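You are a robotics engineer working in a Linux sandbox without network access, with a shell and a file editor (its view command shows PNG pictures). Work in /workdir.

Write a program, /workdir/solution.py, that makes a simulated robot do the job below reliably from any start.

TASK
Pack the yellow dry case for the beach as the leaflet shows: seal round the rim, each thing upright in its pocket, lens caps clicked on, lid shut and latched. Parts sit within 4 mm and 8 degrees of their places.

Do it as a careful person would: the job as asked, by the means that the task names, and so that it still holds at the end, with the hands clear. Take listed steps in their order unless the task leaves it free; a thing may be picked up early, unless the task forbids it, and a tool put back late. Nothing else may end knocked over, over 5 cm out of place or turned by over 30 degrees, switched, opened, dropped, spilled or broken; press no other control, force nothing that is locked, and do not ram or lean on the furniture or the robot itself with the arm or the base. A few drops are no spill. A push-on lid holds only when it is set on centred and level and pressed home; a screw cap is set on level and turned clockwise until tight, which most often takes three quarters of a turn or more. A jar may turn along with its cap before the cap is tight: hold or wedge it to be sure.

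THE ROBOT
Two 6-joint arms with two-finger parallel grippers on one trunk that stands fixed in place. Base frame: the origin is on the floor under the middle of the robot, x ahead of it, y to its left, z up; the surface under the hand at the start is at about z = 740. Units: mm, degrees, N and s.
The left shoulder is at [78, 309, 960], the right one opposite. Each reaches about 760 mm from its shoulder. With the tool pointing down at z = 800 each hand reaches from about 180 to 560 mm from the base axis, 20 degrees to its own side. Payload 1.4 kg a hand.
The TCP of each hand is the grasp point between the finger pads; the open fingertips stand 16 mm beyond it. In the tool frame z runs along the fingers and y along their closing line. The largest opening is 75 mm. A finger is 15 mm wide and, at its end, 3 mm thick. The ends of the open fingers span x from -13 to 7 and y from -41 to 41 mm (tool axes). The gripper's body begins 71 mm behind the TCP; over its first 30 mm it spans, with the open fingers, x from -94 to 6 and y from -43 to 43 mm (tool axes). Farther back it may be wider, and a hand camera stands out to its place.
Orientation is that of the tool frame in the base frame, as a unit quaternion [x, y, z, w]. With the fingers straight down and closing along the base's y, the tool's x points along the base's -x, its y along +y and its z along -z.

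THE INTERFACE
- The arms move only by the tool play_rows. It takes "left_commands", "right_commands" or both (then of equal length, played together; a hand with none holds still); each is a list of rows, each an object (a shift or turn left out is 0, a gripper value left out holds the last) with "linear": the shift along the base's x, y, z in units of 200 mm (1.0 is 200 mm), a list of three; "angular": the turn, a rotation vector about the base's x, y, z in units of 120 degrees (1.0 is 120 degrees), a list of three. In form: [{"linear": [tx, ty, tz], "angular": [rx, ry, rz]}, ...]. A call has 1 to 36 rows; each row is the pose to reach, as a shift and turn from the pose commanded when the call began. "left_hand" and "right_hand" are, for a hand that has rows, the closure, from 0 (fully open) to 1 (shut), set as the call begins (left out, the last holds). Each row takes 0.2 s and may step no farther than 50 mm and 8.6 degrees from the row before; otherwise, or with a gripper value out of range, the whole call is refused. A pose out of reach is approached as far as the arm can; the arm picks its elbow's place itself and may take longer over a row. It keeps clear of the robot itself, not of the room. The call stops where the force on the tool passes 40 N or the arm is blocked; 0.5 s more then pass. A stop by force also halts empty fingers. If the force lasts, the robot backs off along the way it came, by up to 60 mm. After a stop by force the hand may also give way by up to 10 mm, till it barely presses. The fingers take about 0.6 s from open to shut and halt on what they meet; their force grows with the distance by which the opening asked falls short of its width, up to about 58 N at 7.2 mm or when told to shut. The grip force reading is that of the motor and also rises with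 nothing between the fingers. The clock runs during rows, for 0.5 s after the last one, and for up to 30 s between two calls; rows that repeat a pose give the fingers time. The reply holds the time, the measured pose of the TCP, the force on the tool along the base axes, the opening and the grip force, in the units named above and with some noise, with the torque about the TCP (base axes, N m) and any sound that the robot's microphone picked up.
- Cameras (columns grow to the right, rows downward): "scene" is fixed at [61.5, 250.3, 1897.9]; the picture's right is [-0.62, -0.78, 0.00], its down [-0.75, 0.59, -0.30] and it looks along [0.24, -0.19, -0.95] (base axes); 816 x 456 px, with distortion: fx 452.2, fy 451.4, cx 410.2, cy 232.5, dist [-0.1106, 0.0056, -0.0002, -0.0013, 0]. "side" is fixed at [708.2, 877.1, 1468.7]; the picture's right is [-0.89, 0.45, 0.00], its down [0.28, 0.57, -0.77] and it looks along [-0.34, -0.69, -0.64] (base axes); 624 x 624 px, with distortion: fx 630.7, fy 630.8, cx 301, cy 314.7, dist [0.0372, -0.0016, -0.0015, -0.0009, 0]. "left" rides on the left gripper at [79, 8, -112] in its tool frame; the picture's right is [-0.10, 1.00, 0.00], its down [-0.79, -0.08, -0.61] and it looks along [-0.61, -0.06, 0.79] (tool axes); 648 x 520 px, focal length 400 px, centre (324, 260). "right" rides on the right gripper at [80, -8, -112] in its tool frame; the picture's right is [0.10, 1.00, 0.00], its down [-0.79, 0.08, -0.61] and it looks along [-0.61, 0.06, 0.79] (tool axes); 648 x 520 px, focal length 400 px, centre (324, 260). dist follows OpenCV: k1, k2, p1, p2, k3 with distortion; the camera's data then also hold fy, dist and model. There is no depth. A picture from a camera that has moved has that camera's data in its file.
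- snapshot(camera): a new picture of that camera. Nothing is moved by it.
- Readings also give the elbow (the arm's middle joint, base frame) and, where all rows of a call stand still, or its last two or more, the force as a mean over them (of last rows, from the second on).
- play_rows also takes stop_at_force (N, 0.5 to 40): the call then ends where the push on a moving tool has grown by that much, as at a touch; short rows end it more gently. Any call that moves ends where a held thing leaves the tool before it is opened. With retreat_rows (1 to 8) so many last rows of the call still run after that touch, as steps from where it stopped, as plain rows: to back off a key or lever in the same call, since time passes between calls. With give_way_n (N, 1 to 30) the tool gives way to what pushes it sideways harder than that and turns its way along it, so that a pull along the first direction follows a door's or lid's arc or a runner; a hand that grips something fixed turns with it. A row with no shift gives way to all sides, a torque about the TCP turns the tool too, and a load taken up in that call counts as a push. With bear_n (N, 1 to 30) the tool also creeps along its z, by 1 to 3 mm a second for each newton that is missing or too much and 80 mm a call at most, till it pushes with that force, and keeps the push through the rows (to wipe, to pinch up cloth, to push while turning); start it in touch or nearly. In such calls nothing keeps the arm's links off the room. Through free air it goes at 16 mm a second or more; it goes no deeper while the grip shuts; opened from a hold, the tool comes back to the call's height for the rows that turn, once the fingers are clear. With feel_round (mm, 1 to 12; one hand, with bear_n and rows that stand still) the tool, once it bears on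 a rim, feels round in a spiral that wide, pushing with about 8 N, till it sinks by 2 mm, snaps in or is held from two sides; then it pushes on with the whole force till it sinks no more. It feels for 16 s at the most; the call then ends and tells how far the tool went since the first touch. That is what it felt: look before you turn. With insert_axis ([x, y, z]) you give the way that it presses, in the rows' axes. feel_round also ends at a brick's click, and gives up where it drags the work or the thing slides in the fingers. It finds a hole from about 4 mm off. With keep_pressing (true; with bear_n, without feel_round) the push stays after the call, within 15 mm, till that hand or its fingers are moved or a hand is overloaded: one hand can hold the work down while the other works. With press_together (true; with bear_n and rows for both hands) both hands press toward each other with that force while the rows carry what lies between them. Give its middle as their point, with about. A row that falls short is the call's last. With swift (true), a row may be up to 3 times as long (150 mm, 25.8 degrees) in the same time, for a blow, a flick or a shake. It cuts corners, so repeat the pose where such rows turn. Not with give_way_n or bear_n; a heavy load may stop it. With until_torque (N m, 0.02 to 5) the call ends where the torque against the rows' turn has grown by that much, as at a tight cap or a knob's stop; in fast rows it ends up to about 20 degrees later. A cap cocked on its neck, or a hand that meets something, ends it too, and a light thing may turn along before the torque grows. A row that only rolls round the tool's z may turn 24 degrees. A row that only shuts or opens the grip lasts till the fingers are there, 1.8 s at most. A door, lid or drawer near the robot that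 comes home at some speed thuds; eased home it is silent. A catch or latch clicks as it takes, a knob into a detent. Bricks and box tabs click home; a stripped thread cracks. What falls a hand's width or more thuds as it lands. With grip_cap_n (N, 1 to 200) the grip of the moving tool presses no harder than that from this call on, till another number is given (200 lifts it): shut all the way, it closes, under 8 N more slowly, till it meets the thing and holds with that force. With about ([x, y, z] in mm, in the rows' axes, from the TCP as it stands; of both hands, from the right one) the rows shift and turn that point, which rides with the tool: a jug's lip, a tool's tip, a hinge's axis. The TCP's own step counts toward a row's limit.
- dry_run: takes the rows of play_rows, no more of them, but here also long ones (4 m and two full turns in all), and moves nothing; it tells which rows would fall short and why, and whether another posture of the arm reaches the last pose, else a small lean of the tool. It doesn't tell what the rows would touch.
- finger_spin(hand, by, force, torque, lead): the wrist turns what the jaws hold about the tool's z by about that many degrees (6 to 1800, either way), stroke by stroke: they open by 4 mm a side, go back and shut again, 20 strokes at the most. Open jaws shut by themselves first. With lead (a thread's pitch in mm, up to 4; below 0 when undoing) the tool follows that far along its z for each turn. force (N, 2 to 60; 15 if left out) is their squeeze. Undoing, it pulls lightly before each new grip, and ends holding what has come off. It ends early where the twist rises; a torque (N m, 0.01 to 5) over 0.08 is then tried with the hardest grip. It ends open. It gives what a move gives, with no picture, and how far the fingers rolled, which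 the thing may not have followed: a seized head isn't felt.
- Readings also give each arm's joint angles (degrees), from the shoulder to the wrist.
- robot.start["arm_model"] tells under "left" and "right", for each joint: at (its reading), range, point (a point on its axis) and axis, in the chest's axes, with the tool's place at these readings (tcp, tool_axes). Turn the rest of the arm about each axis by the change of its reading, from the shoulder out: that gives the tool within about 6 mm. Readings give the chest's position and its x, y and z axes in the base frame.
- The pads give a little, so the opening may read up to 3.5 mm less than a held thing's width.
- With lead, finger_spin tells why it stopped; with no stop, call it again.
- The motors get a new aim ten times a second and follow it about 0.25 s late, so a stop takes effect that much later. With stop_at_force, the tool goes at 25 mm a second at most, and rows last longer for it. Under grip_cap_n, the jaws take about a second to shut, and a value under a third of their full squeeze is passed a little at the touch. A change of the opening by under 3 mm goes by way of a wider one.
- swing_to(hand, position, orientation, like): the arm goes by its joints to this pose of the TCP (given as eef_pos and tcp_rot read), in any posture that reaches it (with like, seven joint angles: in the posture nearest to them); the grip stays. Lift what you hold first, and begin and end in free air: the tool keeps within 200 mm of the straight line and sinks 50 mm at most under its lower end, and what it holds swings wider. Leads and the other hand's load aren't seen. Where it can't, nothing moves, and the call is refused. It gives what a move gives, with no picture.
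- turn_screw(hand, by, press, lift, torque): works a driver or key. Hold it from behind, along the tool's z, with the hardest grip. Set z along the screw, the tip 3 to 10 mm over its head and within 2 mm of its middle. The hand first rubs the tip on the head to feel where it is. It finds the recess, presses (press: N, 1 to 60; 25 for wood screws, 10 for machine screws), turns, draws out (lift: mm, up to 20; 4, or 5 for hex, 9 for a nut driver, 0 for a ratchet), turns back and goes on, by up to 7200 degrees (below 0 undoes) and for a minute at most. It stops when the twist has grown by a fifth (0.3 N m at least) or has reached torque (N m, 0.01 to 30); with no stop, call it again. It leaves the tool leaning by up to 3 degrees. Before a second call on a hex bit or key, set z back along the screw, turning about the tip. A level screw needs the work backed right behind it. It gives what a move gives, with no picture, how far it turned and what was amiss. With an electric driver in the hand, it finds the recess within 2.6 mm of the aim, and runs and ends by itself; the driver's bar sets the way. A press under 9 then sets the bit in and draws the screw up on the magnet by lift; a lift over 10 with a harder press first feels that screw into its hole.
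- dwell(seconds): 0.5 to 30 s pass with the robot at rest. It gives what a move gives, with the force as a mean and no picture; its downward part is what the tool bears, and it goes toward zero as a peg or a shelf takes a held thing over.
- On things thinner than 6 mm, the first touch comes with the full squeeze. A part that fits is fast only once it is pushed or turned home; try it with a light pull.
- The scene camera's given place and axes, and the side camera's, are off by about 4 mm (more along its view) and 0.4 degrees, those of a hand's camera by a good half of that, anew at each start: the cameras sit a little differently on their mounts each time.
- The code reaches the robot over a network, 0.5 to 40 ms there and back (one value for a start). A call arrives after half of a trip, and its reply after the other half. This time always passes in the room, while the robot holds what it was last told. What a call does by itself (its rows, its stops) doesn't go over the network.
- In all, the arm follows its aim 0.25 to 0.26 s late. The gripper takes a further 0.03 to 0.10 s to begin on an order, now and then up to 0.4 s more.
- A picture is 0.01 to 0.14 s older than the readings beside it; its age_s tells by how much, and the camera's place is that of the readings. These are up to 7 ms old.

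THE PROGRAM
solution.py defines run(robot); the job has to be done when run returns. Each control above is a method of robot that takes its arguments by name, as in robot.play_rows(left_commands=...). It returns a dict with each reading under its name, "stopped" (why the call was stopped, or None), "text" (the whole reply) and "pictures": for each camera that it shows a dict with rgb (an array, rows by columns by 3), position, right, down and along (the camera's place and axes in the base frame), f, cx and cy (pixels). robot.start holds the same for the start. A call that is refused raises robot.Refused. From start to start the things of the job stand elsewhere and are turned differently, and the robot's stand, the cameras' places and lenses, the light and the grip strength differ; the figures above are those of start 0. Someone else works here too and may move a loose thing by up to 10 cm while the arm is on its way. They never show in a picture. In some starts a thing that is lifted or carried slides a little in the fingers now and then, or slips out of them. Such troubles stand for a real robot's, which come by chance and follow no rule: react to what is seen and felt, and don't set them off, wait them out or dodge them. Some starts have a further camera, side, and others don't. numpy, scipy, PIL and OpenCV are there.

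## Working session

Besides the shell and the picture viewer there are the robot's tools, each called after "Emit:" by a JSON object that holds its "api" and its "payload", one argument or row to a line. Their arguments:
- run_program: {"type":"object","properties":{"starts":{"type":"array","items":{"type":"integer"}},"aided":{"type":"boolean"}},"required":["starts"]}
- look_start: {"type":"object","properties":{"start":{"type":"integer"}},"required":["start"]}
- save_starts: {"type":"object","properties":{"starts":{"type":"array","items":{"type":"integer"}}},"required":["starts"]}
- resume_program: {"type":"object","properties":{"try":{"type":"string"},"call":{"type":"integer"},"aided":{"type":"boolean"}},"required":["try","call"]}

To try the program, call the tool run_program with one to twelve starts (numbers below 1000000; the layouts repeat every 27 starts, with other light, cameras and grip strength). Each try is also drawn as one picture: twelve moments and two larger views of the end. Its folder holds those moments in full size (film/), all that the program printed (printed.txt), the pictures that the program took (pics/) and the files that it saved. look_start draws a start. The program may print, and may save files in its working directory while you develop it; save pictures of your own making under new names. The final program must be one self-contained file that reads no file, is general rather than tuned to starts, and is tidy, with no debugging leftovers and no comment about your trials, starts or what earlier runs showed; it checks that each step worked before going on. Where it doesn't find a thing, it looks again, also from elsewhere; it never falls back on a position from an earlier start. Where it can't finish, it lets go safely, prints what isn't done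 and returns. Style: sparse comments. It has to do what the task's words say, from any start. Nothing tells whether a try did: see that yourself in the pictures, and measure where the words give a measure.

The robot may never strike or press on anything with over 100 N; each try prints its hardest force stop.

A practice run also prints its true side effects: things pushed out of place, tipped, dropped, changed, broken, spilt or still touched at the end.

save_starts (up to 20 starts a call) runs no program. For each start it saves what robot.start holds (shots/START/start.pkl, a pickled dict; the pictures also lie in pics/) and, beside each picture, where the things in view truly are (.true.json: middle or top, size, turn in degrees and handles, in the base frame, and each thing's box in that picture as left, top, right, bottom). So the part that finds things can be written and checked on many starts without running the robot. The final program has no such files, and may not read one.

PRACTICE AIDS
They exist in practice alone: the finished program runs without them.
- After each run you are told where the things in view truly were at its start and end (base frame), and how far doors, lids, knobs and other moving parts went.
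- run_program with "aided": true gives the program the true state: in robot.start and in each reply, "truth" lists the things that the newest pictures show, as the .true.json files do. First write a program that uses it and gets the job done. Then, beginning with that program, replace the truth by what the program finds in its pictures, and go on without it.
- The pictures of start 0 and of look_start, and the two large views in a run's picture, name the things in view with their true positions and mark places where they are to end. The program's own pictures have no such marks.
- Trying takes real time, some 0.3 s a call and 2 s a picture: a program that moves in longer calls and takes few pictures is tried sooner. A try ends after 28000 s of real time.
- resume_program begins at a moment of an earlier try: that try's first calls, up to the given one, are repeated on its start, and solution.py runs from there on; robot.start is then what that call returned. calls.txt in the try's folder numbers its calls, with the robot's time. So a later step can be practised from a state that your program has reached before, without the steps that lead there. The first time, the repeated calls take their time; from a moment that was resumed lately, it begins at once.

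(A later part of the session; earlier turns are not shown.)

View /workdir/runs/039_start1005/film.png

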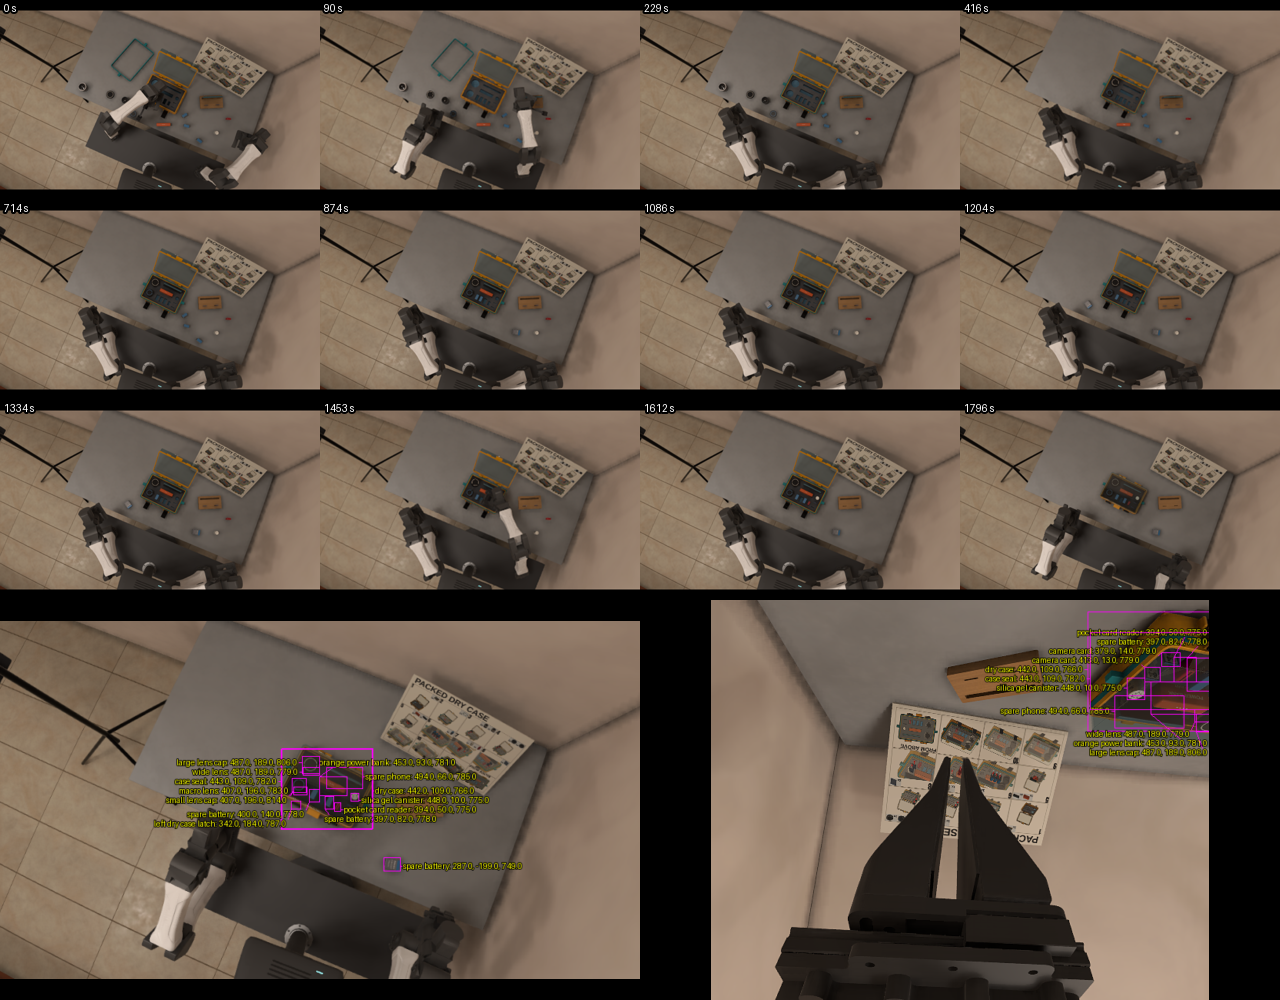

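```bash
cd /workdir && cat src/h_pack.py
```

```text
# ---------------------------------------------------------------- taking and setting down

# Offsets, along and across the pads, at which a thing is tried on its pocket.
PROBES = [(-0.6, 0), (-3, 0), (2, 0), (-1, 1.6), (-1, -1.6), (-6, 0), (5, 0)]


def colours_at(view, points, screens=()):
    """The colours at those of the points that the view shows."""
    return View.sample(view.image, view.project(points))[view.sees(points, screens)]


def close_on(hold, T, dip=0):
    """Brings the open fingers round the thing, which is at T, and grips it."""
    arm, grip = hold.arm, T @ hold.reach
    if not arm.creep(gap(arm.pose, grip), 7):
        arm.settle(grip, 0.8, 2)
    NOTE("at grip", miss=gap(arm.pose, grip))
    if norm(gap(arm.pose, grip)[:3]) > 5:
        raise Setback("the fingers met something at the %s" % hold.thing.name)
    if dip:
        arm.creep((0, 0, -dip), 1.5)
    slid = gap(inv(hold.reach), inv(arm.pose) @ T) * (1, 0, 1, 0, 1, 0)
    arm.grip(0, 5)
    hold.grasp = hold.first_grasp = inv(nudged(inv(hold.reach if hold.is_askew else hold.grasp), slid))
    NOTE("gripped", width=arm.opening, slid=slid, force=arm.state[arm.hand + "_grip_force"])
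    check_grip(hold)


def find_again(world, thing):
    """Looks for the stand if the thing was in it, and for the thing itself unless the stand has been moved."""
    was, stand = thing.T, world.find("stand")
    if thing in world.riders(stand):
        world.seek(stand)
    if norm(gap(was, thing.T)) < 8:
        world.seek(thing, [was])


def straighten(world, hold, grip):
    """Sets a gripped thing so straight that its slot lets it go, drawing the stand a little nearer if need be."""
    arm, stand = hold.arm, world.find("stand")
    pivot = shift(*(grip @ inv(hold.grasp))[:3, 3] + (0, 0, 6)) @ rot(2, yaw_of(stand.T))
    turn = world.overlean(hold.thing, grip) * np.sign(world.slot_of(hold.thing)[1, 3])
    inward = (arm.base - grip)[:2, 3] / norm((arm.base - grip)[:2, 3])
    for part, distance in itertools.product((1, 0.8, 0.6, 0.4), range(0, world.stand_leeway + 1, 2)):
        drawn = shift(*inward * distance)
        T = drawn @ pivot @ rot(0, part * turn) @ inv(pivot) @ grip
        if arm.slack(shift(z=12) @ T) > 1.5 and world.is_vacant(stand, drawn @ stand.T):
            NOTE("straighten", turn=round(turn, 1), part=part, distance=distance)
            arm.creep(gap(grip, T), 1.5)
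            world.put(stand, drawn @ stand.T)
            world.stand_leeway -= distance
            return T
    return grip


def take(world, hold):
    """Looks at the thing from above its grasp, grips it and lifts it clear."""
    arm, thing = hold.arm, hold.thing
    planned, slot = thing.T, world.slot_of(thing)
    thing.failed_grips.append(planned @ hold.reach)
    wide = min(hold.opening + 25, 75)
    hover = arm.retreat(planned @ hold.reach, world.solids(arm), hold.opening)
    if arm.room(hover, wide, world.solids(arm))[0] < 8:
        wide = hold.opening
    arm.travel(hover, world.solids(arm), wide)
    view = arm.look()
    T = world.spot(view, thing, 0, arm) if slot is None else world.spot_in_slot(view, thing, slot, arm)
    if T is None and world.stands_free(thing):
        T = world.spot(view, thing, 40, arm)
    if T is None:
        raise Missing("the %s is not where it was" % thing.name)
    world.check_others(view, arm, thing)
    turn = yaw_of(inv(T) @ planned)
    world.put(thing, T @ rot(2, turn - wrap(turn, thing.shape.turn or 1)))
    grip, others = thing.T @ hold.reach, world.solids(arm, [thing])
    above = nudged(grip, gap(planned @ hold.reach, hover) * 0.75)
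    room = arm.room(np.array([above, grip]), hold.opening, others).min()
    if norm(gap(planned, thing.T)) > 25 or room < -2.5 or arm.slack(grip) < 1.2:
        NOTE("elsewhere", d=gap(planned, thing.T), room=round(room, 1), slack=round(float(arm.slack(grip)), 1))
        raise Setback("the %s needs another grasp" % thing.name)
    arm.move(above, 8, hold.opening)
    arm.settle(above, 4, 1)
    close_on(hold, thing.T, 4 * (thing.centre[2] - thing.foot[2] < 3))
    thing.failed_grips.pop()
    if thing.name == "phone":
        world.find("stand").shape = BARE_STAND
    if world.overlean(thing, grip) > 0.5:
        grip = straighten(world, hold, grip)
    lifted = shift(z=world.sunk(thing) + 6) @ grip
    arm.move(lifted, 4, hold=0)
    check_grip(hold)
    arm.move(arm.retreat(lifted, others, hold.width, hold.load, 35), 10)
    check_grip(hold)
    fit_held(world, hold, arm.look())


def take_behind_lid(world, hold):
    """Takes the thing while the other hand holds the lid up, and waits aside while the lid is laid back."""
    arm, helper, lid = hold.arm, world.other(hold.arm), Flap(world)
    poses = lid.grab(helper, *hold.lid_plan)
    try:
        if not lid.follow(helper, poses):
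            raise Setback("the lid does not come up")
        take(world, hold)
    finally:
        with suppress(Setback):
            if hold.is_held:
                aside = fk(arm.base, (0, -15, 95, 80, 0, ik(arm.base, arm.pose)[5]))
                arm.travel(aside, world.solids(arm, [hold.thing]), load=hold.load, pace=30)
            else:
                back_off(world, arm, hold.opening)
                world.park(arm)
        lid.follow(helper, poses[::-1])
        lid.release(helper)
        lid.angle = LID_OPEN
        world.park(helper)


def check_grip(hold):
    if not hold.is_held:
        raise Setback("the %s is not in the fingers" % hold.thing.name)


def fit_held(world, hold, view):
    """Finds how the thing sits between the pads: from the last three pictures or, if it has slid, from this one."""
    thing, pads, first = hold.thing, shift(z=10), inv(hold.first_grasp)
    is_seal = thing.name == "seal"
    near, far = (1.7, 0.45, 1.5, 0.6, 1.3, 0.4), (4, 0.4, 4, 0.6, 8, 0.4)
    if is_seal:
        near, far = (1.5, 0.2, 1, 1, 1, 0.5), (4, 0.3, 3, 6, 6, 1)
    screens = world.screens(hold.arm, [thing])
    source = shape_source(view, thing.shape, screens, view.T @ inv(view.mount), GREY if is_seal else None)
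    hold.views = hold.views[-2:] * (not is_seal) + [source]
    fit = Fit(hold.views, first, near, pads)
    kept, slid = Fit([source], fit.T, np.multiply(near, 0.1), pads), Fit([source], first, far, pads)
    NOTE("held", name=thing.name, kept=round(kept.quality, 2), slid=round(slid.quality, 2), d=fit.step @ fit.basis, wide=(slid.step @ slid.basis)[::2], fit=fit)
    is_likely = slid.quality > 0.72 and (hold.was_pushed or gap(first, slid.T)[2] > 5.5)
    if slid.count > 0.7 * kept.count and slid.quality > max(kept.quality + (0.08 if is_likely else 0.25), 0.6):
        NOTE("SLID", name=thing.name, counts=(slid.count, kept.count), fit=slid)
        fit, hold.views, hold.first_grasp = slid, [source], inv(slid.T)
    hold.grasp = inv(fit.T)


def look_in_case(world, hold):
    """One picture that shows both the held thing and the case; gives the case's pose."""
    arm, thing = hold.arm, hold.thing
    view = arm.look()
    fit_held(world, hold, view)
    fit = world.fit_case(view, Thing(thing.name, hold.pose).solids(), [thing])
    return world.correct(arm, copy(view), fit) if fit else world.case


def aligned(hold, goal):
    """The tool pose that puts the thing at the goal; a round one keeps the turn it has."""
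    if hold.thing.shape.is_round:
        goal = goal @ rot(2, yaw_of(inv(goal) @ hold.pose))
    return goal @ hold.grasp


def back_off(world, arm, opening):
    arm.relax()
    arm.grip(opening, 4)
    arm.move(arm.retreat(arm.pose, world.solids(arm), arm.asked + 3), 7)


def let_go(world, hold, spare=4.0):
    hold.thing.T, hold.first_grasp = hold.pose, None
    back_off(world, hold.arm, max(hold.width, hold.arm.opening) + spare)


def is_upended(view, name, T, screens):
    """Whether the marks show that the thing is the other way up than T has it; None if neither end is in view."""
    a, b = TOP_MARKS[name]
    x, y = np.mgrid[-a:a:0.4, -b:b:0.4]
    for side, z in ((1, SHAPES[name].height), (-1, 0)):
        patch = apply(T, np.dstack([x, y, z + 0 * x]))
        ray = apply(inv(T), view.eye) - (0, 0, z)
        if side * ray[2] > 0.35 * norm(ray) and view.sees(patch.reshape(-1, 3), screens).all():
            image = cv2.GaussianBlur(View.sample(view.image, view.project(patch)).sum(2), (0, 0), 1)
            marks = [cv2.morphologyEx(image, op, np.ones((11, 11))) for op in (cv2.MORPH_TOPHAT, cv2.MORPH_BLACKHAT)]
            NOTE("ends", name=name, side=side, marks=round(float(np.max(marks) / np.median(image)), 2))
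            return (np.max(marks) > 0.22 * np.median(image)) == (side < 0)
    return None


def pass_on(world, hold, onward):
    """Holds the thing out; the other hand looks at it and takes it over, unless it proves to be upside down."""
    giver, taker, thing = hold.arm, onward.arm, hold.thing
    world.park(taker)
    giver.travel(onward.meeting @ hold.grasp, world.solids(giver, [thing]), load=hold.load, pace=30)
    check_grip(hold)
    fit_held(world, hold, giver.look())
    held = Thing(thing.name, hold.pose)
    solids = world.fixtures([thing]) + giver.solids(giver.pose, hold.width)
    taker.travel(held.T @ onward.grasp @ shift(z=-HOVER), solids + held.solids(), onward.opening, pace=30)
    check_grip(hold)
    view = taker.look()
    source = shape_source(view, thing.shape, solids[1:], ground=None)
    fit = Fit([source], held.T, (3.5, 3.5, 5, 0.7, 0.7, 0.7), shift(*held.centre))
    NOTE("meet", name=thing.name, d=fit.step @ fit.basis, fit=fit)
    seen = fit.T if fit.quality > 0.5 else held.T
    if thing.may_be_upended and thing.name in TOP_MARKS:
        upended = is_upended(view, thing.name, seen, solids[1:])
        thing.may_be_upended = upended is None
        if upended:
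            hold.grasp = hold.first_grasp = shift(z=thing.shape.height) @ rot(0, 180) @ hold.grasp
            hold.views = []
            taker.travel(taker.park_pose(), solids + held.solids())
            return False
    taker.move(seen @ onward.grasp @ shift(z=-0.75 * HOVER), 8)
    close_on(onward, seen)
    hold.first_grasp = None
    giver.grip(hold.width + 8, 5)
    giver.move(giver.pose @ shift(z=-HOVER), 7)
    check_grip(onward)
    solids = world.fixtures([thing]) + taker.solids(taker.pose, onward.width)
    giver.travel(giver.park_pose(), solids + held.solids())
    check_grip(onward)
    fit_held(world, onward, taker.look())
    return True


def set_down(world, hold):
    """Leaves the thing in a safe place. With no way there it lets go as low as it can, and gives False."""
    arm, thing = hold.arm, hold.thing
    solids = world.solids(arm, [thing])
    for rest in plan_rests(world, hold):
        rise = world.sunk(Thing(thing.name, rest)) + 5
        above = shift(z=rise) @ rest @ hold.grasp
        with suppress(Setback):
            arm.travel(arm.retreat(above, solids, hold.width, hold.load, 25), solids, load=hold.load, pace=30)
            arm.move(above, 8)
            arm.settle(above, 0.5, 2)
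            arm.sway((0, 0, -rise - 4), 0.6, 14)
            check_grip(hold)
            let_go(world, hold, 10)
            thing.T = rest
            return True
        if not hold.is_held:
            return False
    poses = np.array([shift(z=-d) @ arm.pose for d in range(0, 500, 3)])
    room = arm.room(poses, hold.width, solids, hold.load)
    arm.move(poses[np.argmax((room < 2) | (arm.slack(poses) < 2))], 6)
    let_go(world, hold, 10)
    return False


def bring_over(world, hold, mouth):
    """Carries the thing to a little above the mouth, a pose in the case's frame."""
    arm = hold.arm
    world.make_way(arm, world.case @ mouth @ hold.grasp)
    solids = world.solids(arm, [hold.thing])

    def merit(rise):
        T = shift(z=rise) @ world.case @ mouth @ hold.grasp
        room = arm.room(T, hold.width, solids, hold.load)[0]
        return min(room, 16) + 10 * min(arm.slack(T), 3)

    rise = max(range(8, 50, 4), key=merit)
    arm.travel(shift(z=rise) @ world.case @ mouth @ hold.grasp, solids, load=hold.load, pace=30)
    check_grip(hold)
    seen = look_in_case(world, hold) @ mouth
    arm.settle(aligned(hold, shift(z=rise) @ seen), 2, 1)
    arm.settle(aligned(hold, shift(z=6) @ seen), 1, 1)


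def press_home(arm, step, clicks, most, count=11):
    """Presses step by step until a click is heard or the command leads the arm by that much."""
    for _ in range(count):
        if arm.clicks > clicks or norm(gap(arm.read, arm.command)[:3]) > most or arm.creep(step, 2):
            break
        NOTE("press", lead=gap(arm.read, arm.command))
    return arm.clicks > clicks


def try_mouth(hold, mouth, offset, feels):
    """Lowers the thing into the mouth, or feels round for it; lifts it again and gives False if it sticks."""
    arm, depth = hold.arm, DEPTHS[hold.thing.name]

    def sunk():
        check_grip(hold)
        return -(inv(mouth) @ hold.pose)[2, 3]

    aside = apply(rot(2, yaw_of(arm.pose @ rot(2, -90))), (*offset[::-1], 0))[:2] - hold.drift
    arm.settle(shift(*aside, 3) @ aligned(hold, mouth), 0.4, 3)
    NOTE("over", off=log6(inv(mouth) @ hold.pose), lead=gap(arm.read, arm.command))
    above, clicks, hold.was_pushed = arm.command, arm.clicks, True
    check_grip(hold)
    if feels:
        arm.play([arm.command] * 3, bear_n=3, feel_round=4, insert_axis=[0, 0, -1])
        arm.command = arm.read
    else:
        arm.sway((0, 0, -9.5), 1.2, 24)
        # Friction in the joints draws the hand aside as it sinks, and by much the same each time.
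        hold.drift = np.clip(0.7 * (gap(mouth, hold.pose)[:2] - aside), -3, 3)
    NOTE("down", feels=feels, off=log6(inv(mouth) @ hold.pose), lead=gap(arm.read, arm.command))
    if "cap" in hold.thing.name:
        if sunk() > 1.5 and press_home(arm, (0, 0, -4), clicks, 14):
            return True
    elif sunk() > 3:
        if feels:
            arm.settle(shift(*np.clip(gap(mouth, hold.pose)[:2], -2.5, 2.5), -sunk()) @ aligned(hold, mouth), 1, 1)
        if sunk() < depth - 4:
            arm.sway((0, 0, -6), 0.8, 10)
        if sunk() > 7:
            arm.sway((0, 0, sunk() - depth - 3), 0.6, 12)
            NOTE("home", off=log6(inv(mouth) @ hold.pose), lead=gap(arm.read, arm.command))
            if sunk() > depth - 4:
                return True
    arm.play(arm.line(shift(z=3) @ above, 3))
    arm.command = arm.read if feels else arm.command
    arm.sync()
    return False


def insert(world, hold):
    """Lines the thing up over its pocket, or a cap over its lens, and puts it home."""
    arm = hold.arm
    place = inv(world.case) @ hold.goal @ shift(z=DEPTHS[hold.thing.name])
    for k, offset in enumerate(PROBES):
        if k:
            arm.creep((0, 0, 6), 4, hold=0)
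            hold.views = []
        bring_over(world, hold, place)
        mouth = look_in_case(world, hold) @ place
        if any(try_mouth(hold, mouth, offset, feels) for feels in (False, False, True)):
            let_go(world, hold)
            return
    raise Setback("the %s does not go in" % hold.thing.name)


def lay_seal(world, hold):
    """Starts the seal over the rim, its far side first, as deep as the inner finger allows, and lets it slide down."""
    arm = hold.arm
    place = inv(world.case) @ hold.goal @ shift(z=DEPTHS["seal"])
    bring_over(world, hold, place)
    for height in (4, 2.5):
        mouth = look_in_case(world, hold) @ place
        arm.settle(aligned(hold, shift(z=height) @ mouth), 0.25)
        NOTE("over", off=log6(inv(mouth) @ hold.pose), lead=gap(arm.read, arm.command))
    arm.sway((0, 0, -8), 0.8, 30, 0.3)
    for _ in range(3):
        NOTE("down", off=log6(inv(mouth) @ hold.pose), lead=gap(arm.read, arm.command))
        miss = gap(arm.pose, aligned(hold, mouth))
        if miss[2] < 3 and hold.is_held:
            arm.sway(miss * (1, 1, 0, 0, 0, 1), 2, 24, 0.6)
    let_go(world, hold, 10)


def seat_seal(world, seal):
    """Takes the seal by the tab at its higher end and works that end down."""
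    lies = inv(world.case) @ seal.T
    place = flat(0, 0, yaw_of(lies) - wrap(yaw_of(lies), 180), LEDGE_Z)
    solids = world.fixtures([seal]) + Thing("seal", world.case @ place).solids()[:4]
    end, yaw, tilt = np.mgrid[-150:151:300, 0:181:180, -30:46:5].reshape(3, -1)
    grasps = np.array([shift(x) @ rot(2, turn) @ tipped(0, 0, 4, lean) for x, turn, lean in zip(end, yaw, tilt)])
    costs = np.array([pose_costs(arm, world.case @ place @ grasps, 29, solids, 20) for arm in world.arms])
    costs += (tilt / 32) ** 2 - end * lies[2, 0]
    which, k = np.unravel_index(costs.argmin(), costs.shape)
    if not np.isfinite(costs.min()):
        raise Setback("no hand gets at the seal's tabs")
    arm, grasp = world.arms[which], grasps[k]
    NOTE("plan", name="tab", hand=arm.hand, end=end[k], tilt=tilt[k], lies=log6(inv(place) @ lies))
    world.park(world.other(arm))
    arm.travel(arm.retreat(seal.T @ grasp, world.solids(arm), 29), world.solids(arm), 29)
    view = arm.look()
    fit = world.fit_case(view)
    case = world.correct(arm, view, fit) if fit else world.case
    arm.move(case @ lies @ grasp, 7)
    arm.settle(case @ lies @ grasp, 0.8, 2)
    arm.grip(13, 5)
    home = case @ place @ grasp
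    high = gap(home, arm.pose)[2]
    arm.settle(shift(z=high) @ home, 0.4, 2)
    arm.sway((0, 0, -high - 4), 2, 35, 0.5)
    NOTE("down", off=gap(home, arm.pose), lead=gap(arm.read, arm.command))
    back_off(world, arm, 29)


def is_seated(world, arm, thing, place):
    """Looks whether the thing sits right down in its place, a pose in the case's frame, and notes where it is."""
    is_seal, views, seen, votes = thing.name == "seal", [], [], 0
    play, allowed = ((0.5, 0.5, 0.1, 0.1, 0.1, 0.2), 3) if is_seal else ((1, 0.8, 0.6, 4, 2, 0.7), 5)
    thing.T = world.case @ place
    for attempt in range(2 if is_seal else 4):
        if is_seal:
            view, case = world.view_case(apply(place, (0, 0, 15)), arm)
        else:
            view = world.look_at(thing.centre, 250, [thing], views, arm)[1] if attempt else arm.look()
            fit = world.fit_case(view, doubt=1.5)
            case = fit.T if fit else world.case
        views.append(view)
        # A pocket's rim could pass for the foot of a thing that stands on the foam.
        rim = [Solid(case, (-LIP[0], -LIP[1], 0), (*LIP, FOAM_Z + 3))] * (not is_seal)
        source = shape_source(view, thing.shape, world.screens(arm, [thing]) + rim, ground=FOAM if is_seal else None)
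        fits = [Fit([source], case @ shift(z=rise) @ place, spread) for rise, spread in (
            (0, play), (6, (1, 1, 5, 2, 2, 0.7)), (16, (2, 2, 5, 2, 2, 1)))]
        best = max(fits, key=lambda f: f.quality + (0.12 if is_seal else 0.3) * (f is fits[0]))
        high = (thing.balls(inv(case) @ best.T) - thing.balls(place))[:, 2].max()
        NOTE("inspect", name=thing.name, qs=np.array([100 * f.quality for f in fits]), high=round(high, 1), fit=best)
        if best.quality > 0.45:
            votes += int(high < allowed) - int(high > 10)
            if votes > 0:
                return True
            seen.append((best.quality, world.case @ inv(case) @ best.T))
    thing.T = max(seen, key=lambda s: s[0], default=(0, thing.T))[1]
    return False


def plans_with_lid(world, gives):
    """Runs of holds in which one hand takes the thing while the other keeps the lid upright."""
    thing, lid = gives[0].thing, Flap(world)
    for helper in world.arms:
        cost, yaw, angles, tilts = lid.plan(helper, LID_UPRIGHT)
        if np.isfinite(cost):
            solids = world.fixtures([thing], lid=False) + lid_solids(world.case @ lid_frame(LID_UPRIGHT + 5))
            solids += helper.solids(lid.tool(LID_UPRIGHT, yaw, tilts[-1]), lid.width)
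            chain = plan_holds(world, gives, [world.other(helper)], solids)
            if chain:
                chain[0].lid_plan = yaw, angles, tilts
                chain[-1].cost += LID_COST
                yield chain


def choose_holds(world, things, place):
    """The cheapest run of holds that brings one of the things to the place; or None."""
    options = [plan_gives(world, thing, place) for thing in things]
    chains = [plan_holds(world, gives, world.arms, world.fixtures([gives[0].thing])) for gives in options]
    chains = [chain for chain in chains if chain]
    for gives in options:
        if not any(chain[-1].cost < LID_COST + 3 for chain in chains):
            chains += plans_with_lid(world, gives)
    return min(chains, key=lambda chain: chain[-1].cost, default=None)


def orient_phone(world, phone, was):
    """Its long edges look alike; they are told by the face that is up and by its heading, which toppling keeps."""
    arm, view = world.look_at(phone.centre, 250, [phone])
    face = apply(phone.T, np.array(list(itertools.product(range(-45, 46, 5), [0], range(18, 49, 5)))))
    colours = colours_at(view, face, world.above_shelves(world.screens(arm, [phone])))
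    NOTE("face", colour=100 * np.median(colours, 0), count=len(colours), up=phone.T[2, :3])
    if len(colours) and (np.mean(colours[:, 1] > 1.2 * colours[:, 0]) > 0.5) != (phone.T[2, 1] > 0):
        phone.T = phone.T @ rot(2, 180)
    if phone.T[:3, 0] @ was[:3, 0] < 0:
        phone.T = phone.T @ shift(z=phone.shape.height) @ rot(1, 180)


def recover(world, holds):
    """Frees the hands after a setback, and finds the thing again if it has got away."""
    thing, is_lost = holds[0].thing, any(hold.first_grasp is not None for hold in holds)
    hints = [thing.T] + [hold.goal for hold in holds if hold.goal is not None]
    for hold in sorted(holds[-2:], key=lambda h: h.is_held):
        if hold.is_held:
            with suppress(Setback):
                world.park(world.other(hold.arm))
            hold.arm.move(shift(z=30) @ hold.arm.pose, 5)
            is_lost = not set_down(world, hold)
        if hold.first_grasp is not None:
            thing.T = hold.pose
            thing.T = shift(z=min(world.surface(thing.centre)[0] - thing.foot[2], 0)) @ thing.T
        back_off(world, hold.arm, hold.opening)
    NOTE("ck", world=world)
    if is_lost:
        was = thing.T
        world.seek(thing, hints)
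        if thing.name == "phone" and lean_of(thing.T) > 40:
            orient_phone(world, thing, was)


def carry(world, holds, place):
    """Passes the held thing from hand to hand until one can put it in; the holds are added to the list."""
    for _ in range(7):
        if holds[-1].is_askew:
            raise Setback("the %s sits askew in the fingers" % place[0])
        if holds[-1].goal is not None:
            return (lay_seal if place[0] == "seal" else insert)(world, holds[-1])
        chain = plan_passes(world, holds[-1:], plan_gives(world, holds[0].thing, place))
        if not chain:
            break
        holds.append(chain[1])
        if not pass_on(world, *chain[:2]):
            holds.pop()
    raise Setback("the %s cannot change hands" % place[0])


def pack(world, place):
    """Brings one thing to its place and sees that it sits there; one that lies loose in the case goes first."""
    doubts = 0
    for _ in range(12):
        things = [thing for thing in world.loose if thing.name == place[0]]
        things = [thing for thing in things if world.surface(thing.centre)[1] == FOAM] or things
        chain = choose_holds(world, things, place)
        if not chain:
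            doubts += 1
            if doubts > 2:
                raise Setback("no hand can bring the %s to its place" % place[0])
            NOTE("SETBACK", why="no plan")
            find_again(world, things[0])
            continue
        thing, holds = chain[0].thing, chain[:1]
        world.scene, thing.origin = world.view_scene(), thing.centre[:2]
        NOTE("plan", name=thing.name, hand=chain[0].arm.hand, cost=round(chain[-1].cost, 1), passes=len(chain) - 1, tilt=round(180 - lean_of(chain[0].grasp)))
        try:
            world.make_way(holds[0].arm, thing.T @ holds[0].reach)
            (take_behind_lid if holds[0].lid_plan else take)(world, holds[0])
            carry(world, holds, place)
        except Missing:
            find_again(world, thing)
            continue
        except Setback:
            recover(world, holds)
            continue
        arm, seat = holds[-1].arm, flat(*place[1:3], yaw_of(inv(world.case) @ holds[-1].goal), place[3])
        is_home = is_seated(world, arm, thing, seat)
        for _ in range(3 * (thing.name == "seal")):
            if not is_home:
                seat_seal(world, thing)
                is_home = is_seated(world, arm, thing, seat)
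        if is_home:
            world.loose.remove(thing)
            world.filled.append(place)
            NOTE("ck", world=world)
            return
    raise Setback("the %s does not stay in its place" % place[0])
```

```bash
cd /workdir && sed -n 1,330p src/f_world.py
```

```text
# ---------------------------------------------------------------- what is where

@lru_cache
def rim_points(name):
    a, b, height = SHAPES[name].size / (2, 2, 1)
    if name == "seal":
        rims = [rectangle_edges((0, 0), (136, 93), 0, GREY, 12, 0), rectangle_edges((0, 0), (a, 8), 0, GREY, 400, 0)]
    elif SHAPES[name].is_round:
        rims = [circle_edges((0, 0), a, z, GREY, 12) for z in (0, height)]
    else:
        rims = [rectangle_edges((0, 0), (a, b), z, GREY, min(12, 2 * a), 0) for z in (0, height)]
    return np.vstack(rims)[:, :3]


class Thing:
    def __init__(self, name, T):
        self.name, self.T, self.shape = name, T, SHAPES[name]
        self.is_sure, self.may_be_upended, self.failed_grips, self.origin = T is not None, False, [], np.zeros(2)

    @property
    def centre(self):
        return apply(self.T, (0, 0, self.shape.height / 2))

    @property
    def foot(self):
        return np.r_[self.centre[:2], self.balls(self.T)[:, 2].min()]

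    def is_alike(self, T, U):
        return norm(Thing(self.name, T).centre - Thing(self.name, U).centre) < 10 and T[:3, 2] @ U[:3, 2] > 0.97

    def misgivings(self, poses):
        """A cost for tool poses that are turned much like one that failed."""
        return sum(2 * np.exp(3 * ((poses * T)[..., :3, :3].sum((-1, -2)) - 3)) for T in self.failed_grips)

    def solids(self, margin=0.0):
        if self.name == "seal":
            return [Solid(self.T @ shift(*at), (-a, -b, 0), (a, b, 12), margin=margin) for a, b, at in SEAL_BARS]
        a, b, height = self.shape.size / (2, 2, 1)
        return [Solid(self.T, (-a, -b, 0), (a, b, height), self.shape.is_round, margin)]

    def balls(self, T):
        """Points on the thing's edges if it stood at T, as balls."""
        points = apply(T, rim_points(self.name))
        return np.c_[points, np.zeros(len(points))]


def lid_solids(T):
    return [Solid(T, (-134, -91, LID_TOP - 4), (134, 91, LID_TOP)), Solid(T, (-22, -111, 48), (22, -90, 56)),
            *[Solid(T @ shift(side * LATCH_X), (-15, -101, 48), (15, -90, 54)) for side in (-1, 1)],
            *[Solid(T @ shift(*at), (1 - a, 1 - b, 47), (a - 1, b - 1, LID_TOP - 2)) for a, b, at in SEAL_BARS[:4]]]


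def latch_solids(T):
    return [Solid(T, (-15, -8, 0), (15, -2, 56)), Solid(T, (-15, -8, 0), (15, 5, 40))]


def tray_solids(T):
    (a, b), (c, d) = LIP, LIP_OUTER
    solids = [Solid(T, (-BODY[0], -BODY[1], 0), (*BODY, FOAM_Z)), Solid(T, (-100, 96, 20), (100, 108, 54))]
    for S in (T, T @ rot(2, 180)):
        solids += [Solid(S, (a, -d, 0), (c, d, LIP_Z)), Solid(S, (-c, b, 0), (c, d, LIP_Z))]
    return solids + [Solid(T @ shift(side * LATCH_X), (-22, -108, 12), (22, -94, 30)) for side in (-1, 1)]


def fine_grain(view, thing):
    return min(max(thing.shape.size.max() / 36, norm(thing.centre - view.eye) / 220), 4)


class World:
    """Keeps the places of everything, and calibrates the arms by what they see."""

    def __init__(self, robot):
        self.robot, self.state = robot, dict(robot.start)
        self.arms = [Arm(robot, hand, self.state) for hand in HANDS]
        self.case = self.leaflet = self.scene = None
        self.scene_error = np.eye(4)
        self.loose, self.filled = [], []
        self.lid, self.latches = LID_OPEN, {-1: LATCH_OPEN, 1: LATCH_OPEN}
        self.wall_y, self.front_x, self.stand_leeway = -520.0, 150, 36
        self.covariance = np.diag(np.square(ERROR_SPREAD * 2 + [7, 7, 0.6]))

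    # ---- obstacles

    def other(self, arm):
        return self.arms[arm is self.arms[0]]

    def packed(self):
        return [Thing(name, self.case @ shift(x, y, z)) for name, x, y, z in self.filled]

    def room_solids(self):
        base = np.eye(4)
        solids = [Solid(base, (-999, -1500, 0), (1500, 1500, TABLE_Z)),
                  Solid(base, (-200, -420, 793), (161, 420, 853), margin=4), Solid(base, (-70, -40, 0), (10, 40, 1400)),
                  Solid(base, (-999, -1500, 0), (1500, self.wall_y, 1400))]
        if self.leaflet is not None:
            solids.append(Solid(self.leaflet @ LEAFLET_LEAN, (-212, 0, 0), (212, 4, 298), margin=10))
        return solids

    def case_solids(self, lid=True, latches=(-1, 1)):
        if self.case is None:
            return []
        solids = tray_solids(self.case) + [s for thing in self.packed() for s in thing.solids()]
        solids += [s for side in latches for s in latch_solids(self.case @ latch_frame(side, self.latches[side]))]
        return solids + lid_solids(self.case @ lid_frame(self.lid)) * lid

    def fixtures(self, but=(), **parts):
        """Everything that stands about, except the given things."""
        return self.room_solids() + self.case_solids(**parts) + [
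            s for thing in self.loose if thing not in but for s in thing.solids(1.5 * (thing.name != "stand"))]

    def solids(self, arm=None, but=(), **parts):
        """The same with the other arm."""
        return self.fixtures(but, **parts) + [
            s for a in self.arms if a is not arm for s in a.solids(a.pose)]

    def shelves(self):
        """The bodies of the case and the stand, each with the height and colour of its top."""
        stands = [(t.solids()[0], TABLE_Z + t.shape.height, WOOD) for t in self.loose if t.name == "stand"]
        return [(tray_solids(self.case)[0], TABLE_Z + FOAM_Z, FOAM)] + stands

    def surface(self, point):
        """Height and colour of what is under a point."""
        below = np.r_[point[:2], TABLE_Z + 9]
        return next((top for body, *top in self.shelves() if body.distance(below) < 0), (TABLE_Z, GREY))

    def ground(self, thing):
        return GREY if thing.shape.is_large else self.surface(thing.centre)[1]

    def above_shelves(self, solids):
        return [s for s in solids if all(s.distance(body.T[:3, 3]) > -8.5 for body, _, _ in self.shelves())]

    def sunk(self, thing):
        """How deep the thing's foot stands in a slot or pocket."""
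        return 0 if thing.shape.is_large else max(self.surface(thing.centre)[0] - max(thing.foot[2], TABLE_Z), 0)

    def stands_free(self, thing):
        return thing.foot[2] < TABLE_Z + 6 and lean_of(thing.T) < 20 and not self.sunk(thing)

    def riders(self, stand):
        return [t for t in self.loose if stand.name == "stand" and t is not stand and self.surface(t.centre)[1] == WOOD]

    def bedded(self, name, T, most=5):
        """The pose laid flat on what is under it; None if that is too much of a change."""
        thing, up = Thing(name, T), T[2, :3]
        up = up * ((1, 1, 0) if thing.shape.is_round and abs(up[2]) < 0.7 else abs(up) == abs(up).max())
        thing.T = exp6(np.r_[thing.centre, np.cross(T[:3, :3] @ up, UP) / RAD]) @ shift(*-thing.centre) @ T
        B = shift(z=(TABLE_Z if thing.shape.is_large else self.surface(thing.centre)[0]) - thing.foot[2]) @ thing.T
        return B if abs(thing.balls(B) - thing.balls(T)).max() < most else None

    def screens(self, arm=None, but=()):
        """What blocks the view; the lid is clear."""
        return self.solids(arm, but, lid=False)[1:]

    # ---- calibration

    def correct(self, arm, view, fit):
        """Kalman update of the joint errors and the case's place. Gives the case's pose as this view shows it."""
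        seen = arm.mount @ inv(view.T) @ fit.T
        x = prior = np.r_[self.arms[0].errors, self.arms[1].errors, self.case[:2, 3], yaw_of(self.case)]
        own = slice(0, 12) if arm is self.arms[0] else slice(12, 24)

        def misfit(x):
            return log6(inv(flat(*x[24:])) @ arm.true(view.read, x[own]) @ seen)

        noise = 3 * fit.covariance + np.diag(np.square([1.1, 1.1, 0.9, 0.2, 0.2, 0.2]))
        P = self.covariance + np.diag(np.square(([0.015] * 6 + [0] * 6) * 2 + [0.15, 0.15, 0.05]))
        for k in range(3):
            r = misfit(x)
            H = np.array([misfit(x + 0.01 * e) - r for e in np.eye(len(x))]).T * 100
            if k == 0 and r @ np.linalg.solve(H @ P @ H.T + noise, r) > 45:
                NOTE("case moved", r=r)
                P += np.diag(np.square([0] * 24 + [50, 50, 20]))
            K = P @ H.T @ inv(H @ P @ H.T + noise)
            x = prior - K @ (r + H @ (prior - x))
        self.covariance = P - K @ H @ P
        self.arms[0].errors, self.arms[1].errors, self.case = x[:12], x[12:24], flat(*x[24:])
        view.T = arm.true(view.read) @ arm.mount
        return arm.true(view.read) @ seen

    def fit_case(self, view, extra=(), but=(), doubt=1.0):
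        """Edge fit of the case, widening the search if need be; None if it is not seen."""
        things = self.loose + self.packed() * bool(self.lid)
        screens = [s for thing in things if thing not in but for s in thing.solids()] + list(extra)
        source = case_source(view, self.filled, screens + self.room_solids()[1:2], not self.lid)
        spread = np.array([1.5, 1.5, 1.2, 0.3, 0.3, 0.5])
        fit = Fit([source], self.case, spread * doubt)
        if fit.quality < 0.62:
            turns = rot(2, yaw_of(self.case) + np.arange(-24, 25, 3))
            starts = [self.case]
            for _, T in search(view, CASE, self.case[:2, 3], 125, turns, 4, screens)[:1]:
                # Either the case has shifted, or the camera points another way than is read.
                a, b = (apply(C, (0, 0, FOAM_Z)) - view.eye for C in (self.case, T))
                swivel = exp6(np.r_[0, 0, 0, np.cross(a, b) / (a @ b) / RAD]) @ rot(2, yaw_of(inv(self.case) @ T))
                starts += [T, shift(*view.eye) @ swivel @ shift(*-view.eye) @ self.case][:2 if doubt > 3 else 1]
            wide = [Fit([source], T, spread * [3, 3, doubt, doubt, doubt, 3]) for T in starts]
            fit = max([fit] + [f for f in wide if f.count > 70], key=lambda f: f.quality + 0.08 * (f is fit))
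        NOTE("case", fit=fit, d=log6(inv(self.case) @ fit.T))
        return fit if fit.quality > 0.5 and fit.count > 30 else None

    def follow_case(self, arm, view, thing):
        """If the thing is at the case, sets the view so that it shows the case just where it is reckoned to be."""
        if self.shelves()[0][0].distance(thing.centre) < 60:
            fit = self.fit_case(view, but=[thing], doubt=1.5)
            if fit:
                seen = self.correct(arm, view, fit)
                view.T = self.case @ inv(seen) @ view.T

    def view_case(self, point, arm=None):
        """Takes a fresh fix of the case, looking at a point of it. Gives the view and the case's pose in it."""
        views = []
        for distance in (270, 310, 350):
            arm, view = self.look_at(apply(self.case, point), distance, (), views, arm)
            views.append(view)
            fit = self.fit_case(view, doubt=1.5)
            if fit:
                return view, self.correct(arm, view, fit)
        raise Setback("the %s case is not to be seen" % ("open" if self.lid else "shut"))

    def calibrate(self, arm):
        """Looks at the case from postures that differ as much as possible."""
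        if not arm.fit_mount(arm.view_of(self.robot.start["pictures"][arm.hand])):
            arm.fit_mount(arm.look())
        used, good = [], 0
        while good < 5:
            if len(used) == 10:
                raise Setback("the %s camera does not find the case" % arm.hand)
            distance, room = ((340, 50), (290, 40), (250, 30))[min(good, 2)]
            poses = self.vantages(arm, apply(self.case, (0, 0, FOAM_Z)), (distance, distance + 60), room)
            q = ik(arm.base, poses) * [3, 2, 2, 1.5, 1.5, 1]
            k = norm(q[:, None] - used, axis=2).min(1).argmax() if used else 0
            used.append(q[k])
            arm.travel(poses[k], self.solids(arm), 75, pace=40 if good else 18)
            view = arm.look()
            fit = self.fit_case(view, doubt=(6, 3.5, 2.5, 2, 2)[good])
            if fit:
                self.correct(arm, view, fit)
                good += 1

    # ---- looking

    def vantages(self, arm, point, distances, room=20, but=(), steepest=42):
        """Clear poses whose camera looks at the point, the most downward views first."""
        eye, ray = arm.mount[:3, 3], arm.mount[:3, :3] @ (0, -0.28, 0.96)
        away = point - arm.base[:3, 3]
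        heading = np.arctan2(away[1], away[0]) / RAD
        yaw, lean, side = np.mgrid[-100:101:20, -15:61:7.5, -20:21:20].reshape(3, -1)
        turns = rot(2, heading) @ rot(1, -lean) @ rot(0, side) @ rot(2, yaw) @ rot(1, 180)
        poses = np.vstack([shift(*point) @ turns @ shift(*-(eye + d * ray)) for d in distances])
        slant = np.arccos(-poses[:, 2, :3] @ ray) / RAD
        keep = (arm.slack(poses) > 7) & (slant < steepest)
        poses = poses[keep][np.argsort(slant[keep] + 0.12 * abs(ik(arm.base, poses[keep])[:, 5]))]
        poses = poses[arm.room(poses, 75, self.solids(arm), enough=room + 1.0) > room]
        eyes = (poses @ arm.mount)[:, :3, 3]
        walls = [solid_planes(s, 6) for s in self.solids(arm, but)[1:] if s.distance(point) > 12]
        open_view = ~hidden(eyes, point, walls)
        if not open_view.any() and steepest < 60:
            return self.vantages(arm, point, [*distances, max(distances) + 80], room, but, steepest + 10)
        if not len(poses):
            raise Setback("nowhere to look from")
        return poses[open_view] if open_view.any() else poses

    def park(self, arm, turn=0):
        if norm(gap(arm.pose, arm.park_pose(turn))) > 25:
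            arm.travel(arm.park_pose(turn), self.solids(arm))

    def make_way(self, arm, T):
        """Turns the other arm away if it is near where this one is to work."""
        other = self.other(arm)
        if arm.room(T, 75, other.solids(other.pose), enough=80.0)[0] < 80:
            self.park(other, PARK_TURNS[-1])

    def view_scene(self, rank=0):
        """A picture from above, with the arms where they hide least (or second least, and so on)."""
        x, y = np.mgrid[200:720:25, -450:700:25].reshape(2, -1)
        eye = np.array(self.robot.start["pictures"]["scene"]["position"])
        for arm in self.arms:
            def cover(turn):
                bodies = [solid_planes(s) for s in arm.solids(arm.park_pose(turn))]
                return hidden(np.c_[x, y, TABLE_Z + 0 * x], eye, bodies).sum()
            self.park(arm, sorted(PARK_TURNS, key=cover)[rank % 3])
        picture = self.robot.snapshot(camera="scene")["pictures"]["scene"]
        return View(picture, self.scene_error @ camera_pose(picture))

    def find_furniture(self):
        sightings = []
        for attempt in range(3):
            view, screens = self.view_scene(-attempt), self.screens()
            sightings += [(fit, view, screens) for fit in case_fits(view, screens)]
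            self.leaflet = leaflet_pose(view, screens) if self.leaflet is None else self.leaflet
            if self.leaflet is not None and any(fit.quality > 0.55 for fit, _, _ in sightings):
                break
        if not sightings:
            raise Setback("the case is not to be seen")
        fit, self.scene, screens = max(sightings, key=lambda s: s[0].quality)
        self.case = fit.T
        self.front_x = table_front(self.scene, screens + self.case_solids())

    def screens_near(self, thing, radius, arm):
        but = [thing] + [rider for rider in self.riders(thing) if rider.name == "phone"]
        screens = [s for s in self.screens(arm, but) if s.distance(thing.centre) < radius + 330]
        return screens if self.sunk(thing) > 4 else [s for s in screens if s.distance(thing.foot) > 4]

    def fit_thing(self, view, thing, T, screens, spread, pivot):
        """Edge fit by the thing's colours; where shade or clutter spoil that, by any edges, which counts for less."""
        ground = self.ground(Thing(thing.name, T))
        fit = Fit([shape_source(view, thing.shape, screens, ground=ground)], T, spread, pivot)
        if fit.quality > 0.6:
            return fit
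        plain = Fit([shape_source(view, thing.shape, screens, ground=None)], T, spread, pivot)
        plain.quality -= 0.15
        return max(fit, plain, key=lambda f: f.quality)

    def match(self, view, thing, radius, screens):
        """Merit and pose of the best match for the thing: as it was or, given a radius, upright on the table."""
        shape, sunk = thing.shape, self.sunk(thing) > 4
        grain = max(shape.size.max() / 90, norm(thing.centre - view.eye) / 170)
        bedded = self.bedded(thing.name, thing.T)
        if radius:
            found = search(view, shape, thing.foot[:2], radius, turns_for(shape, grain), grain, screens)
            found = [f for f in found if f[0] > 0.42 and self.is_vacant(thing, f[1])]
        else:
            was = Thing(thing.name, thing.T if bedded is None else bedded)
            foot, ground = was.foot, self.ground(was)
            found = search(view, shape, foot[:2], 10, [shift(*-foot) @ was.T], grain, screens, foot[2], ground)
            found = [f for f in found[:2] if f[0] > 0.42]
            if not any(score > 0.6 for score, _ in found):
                found.append((0.55, was.T))
```

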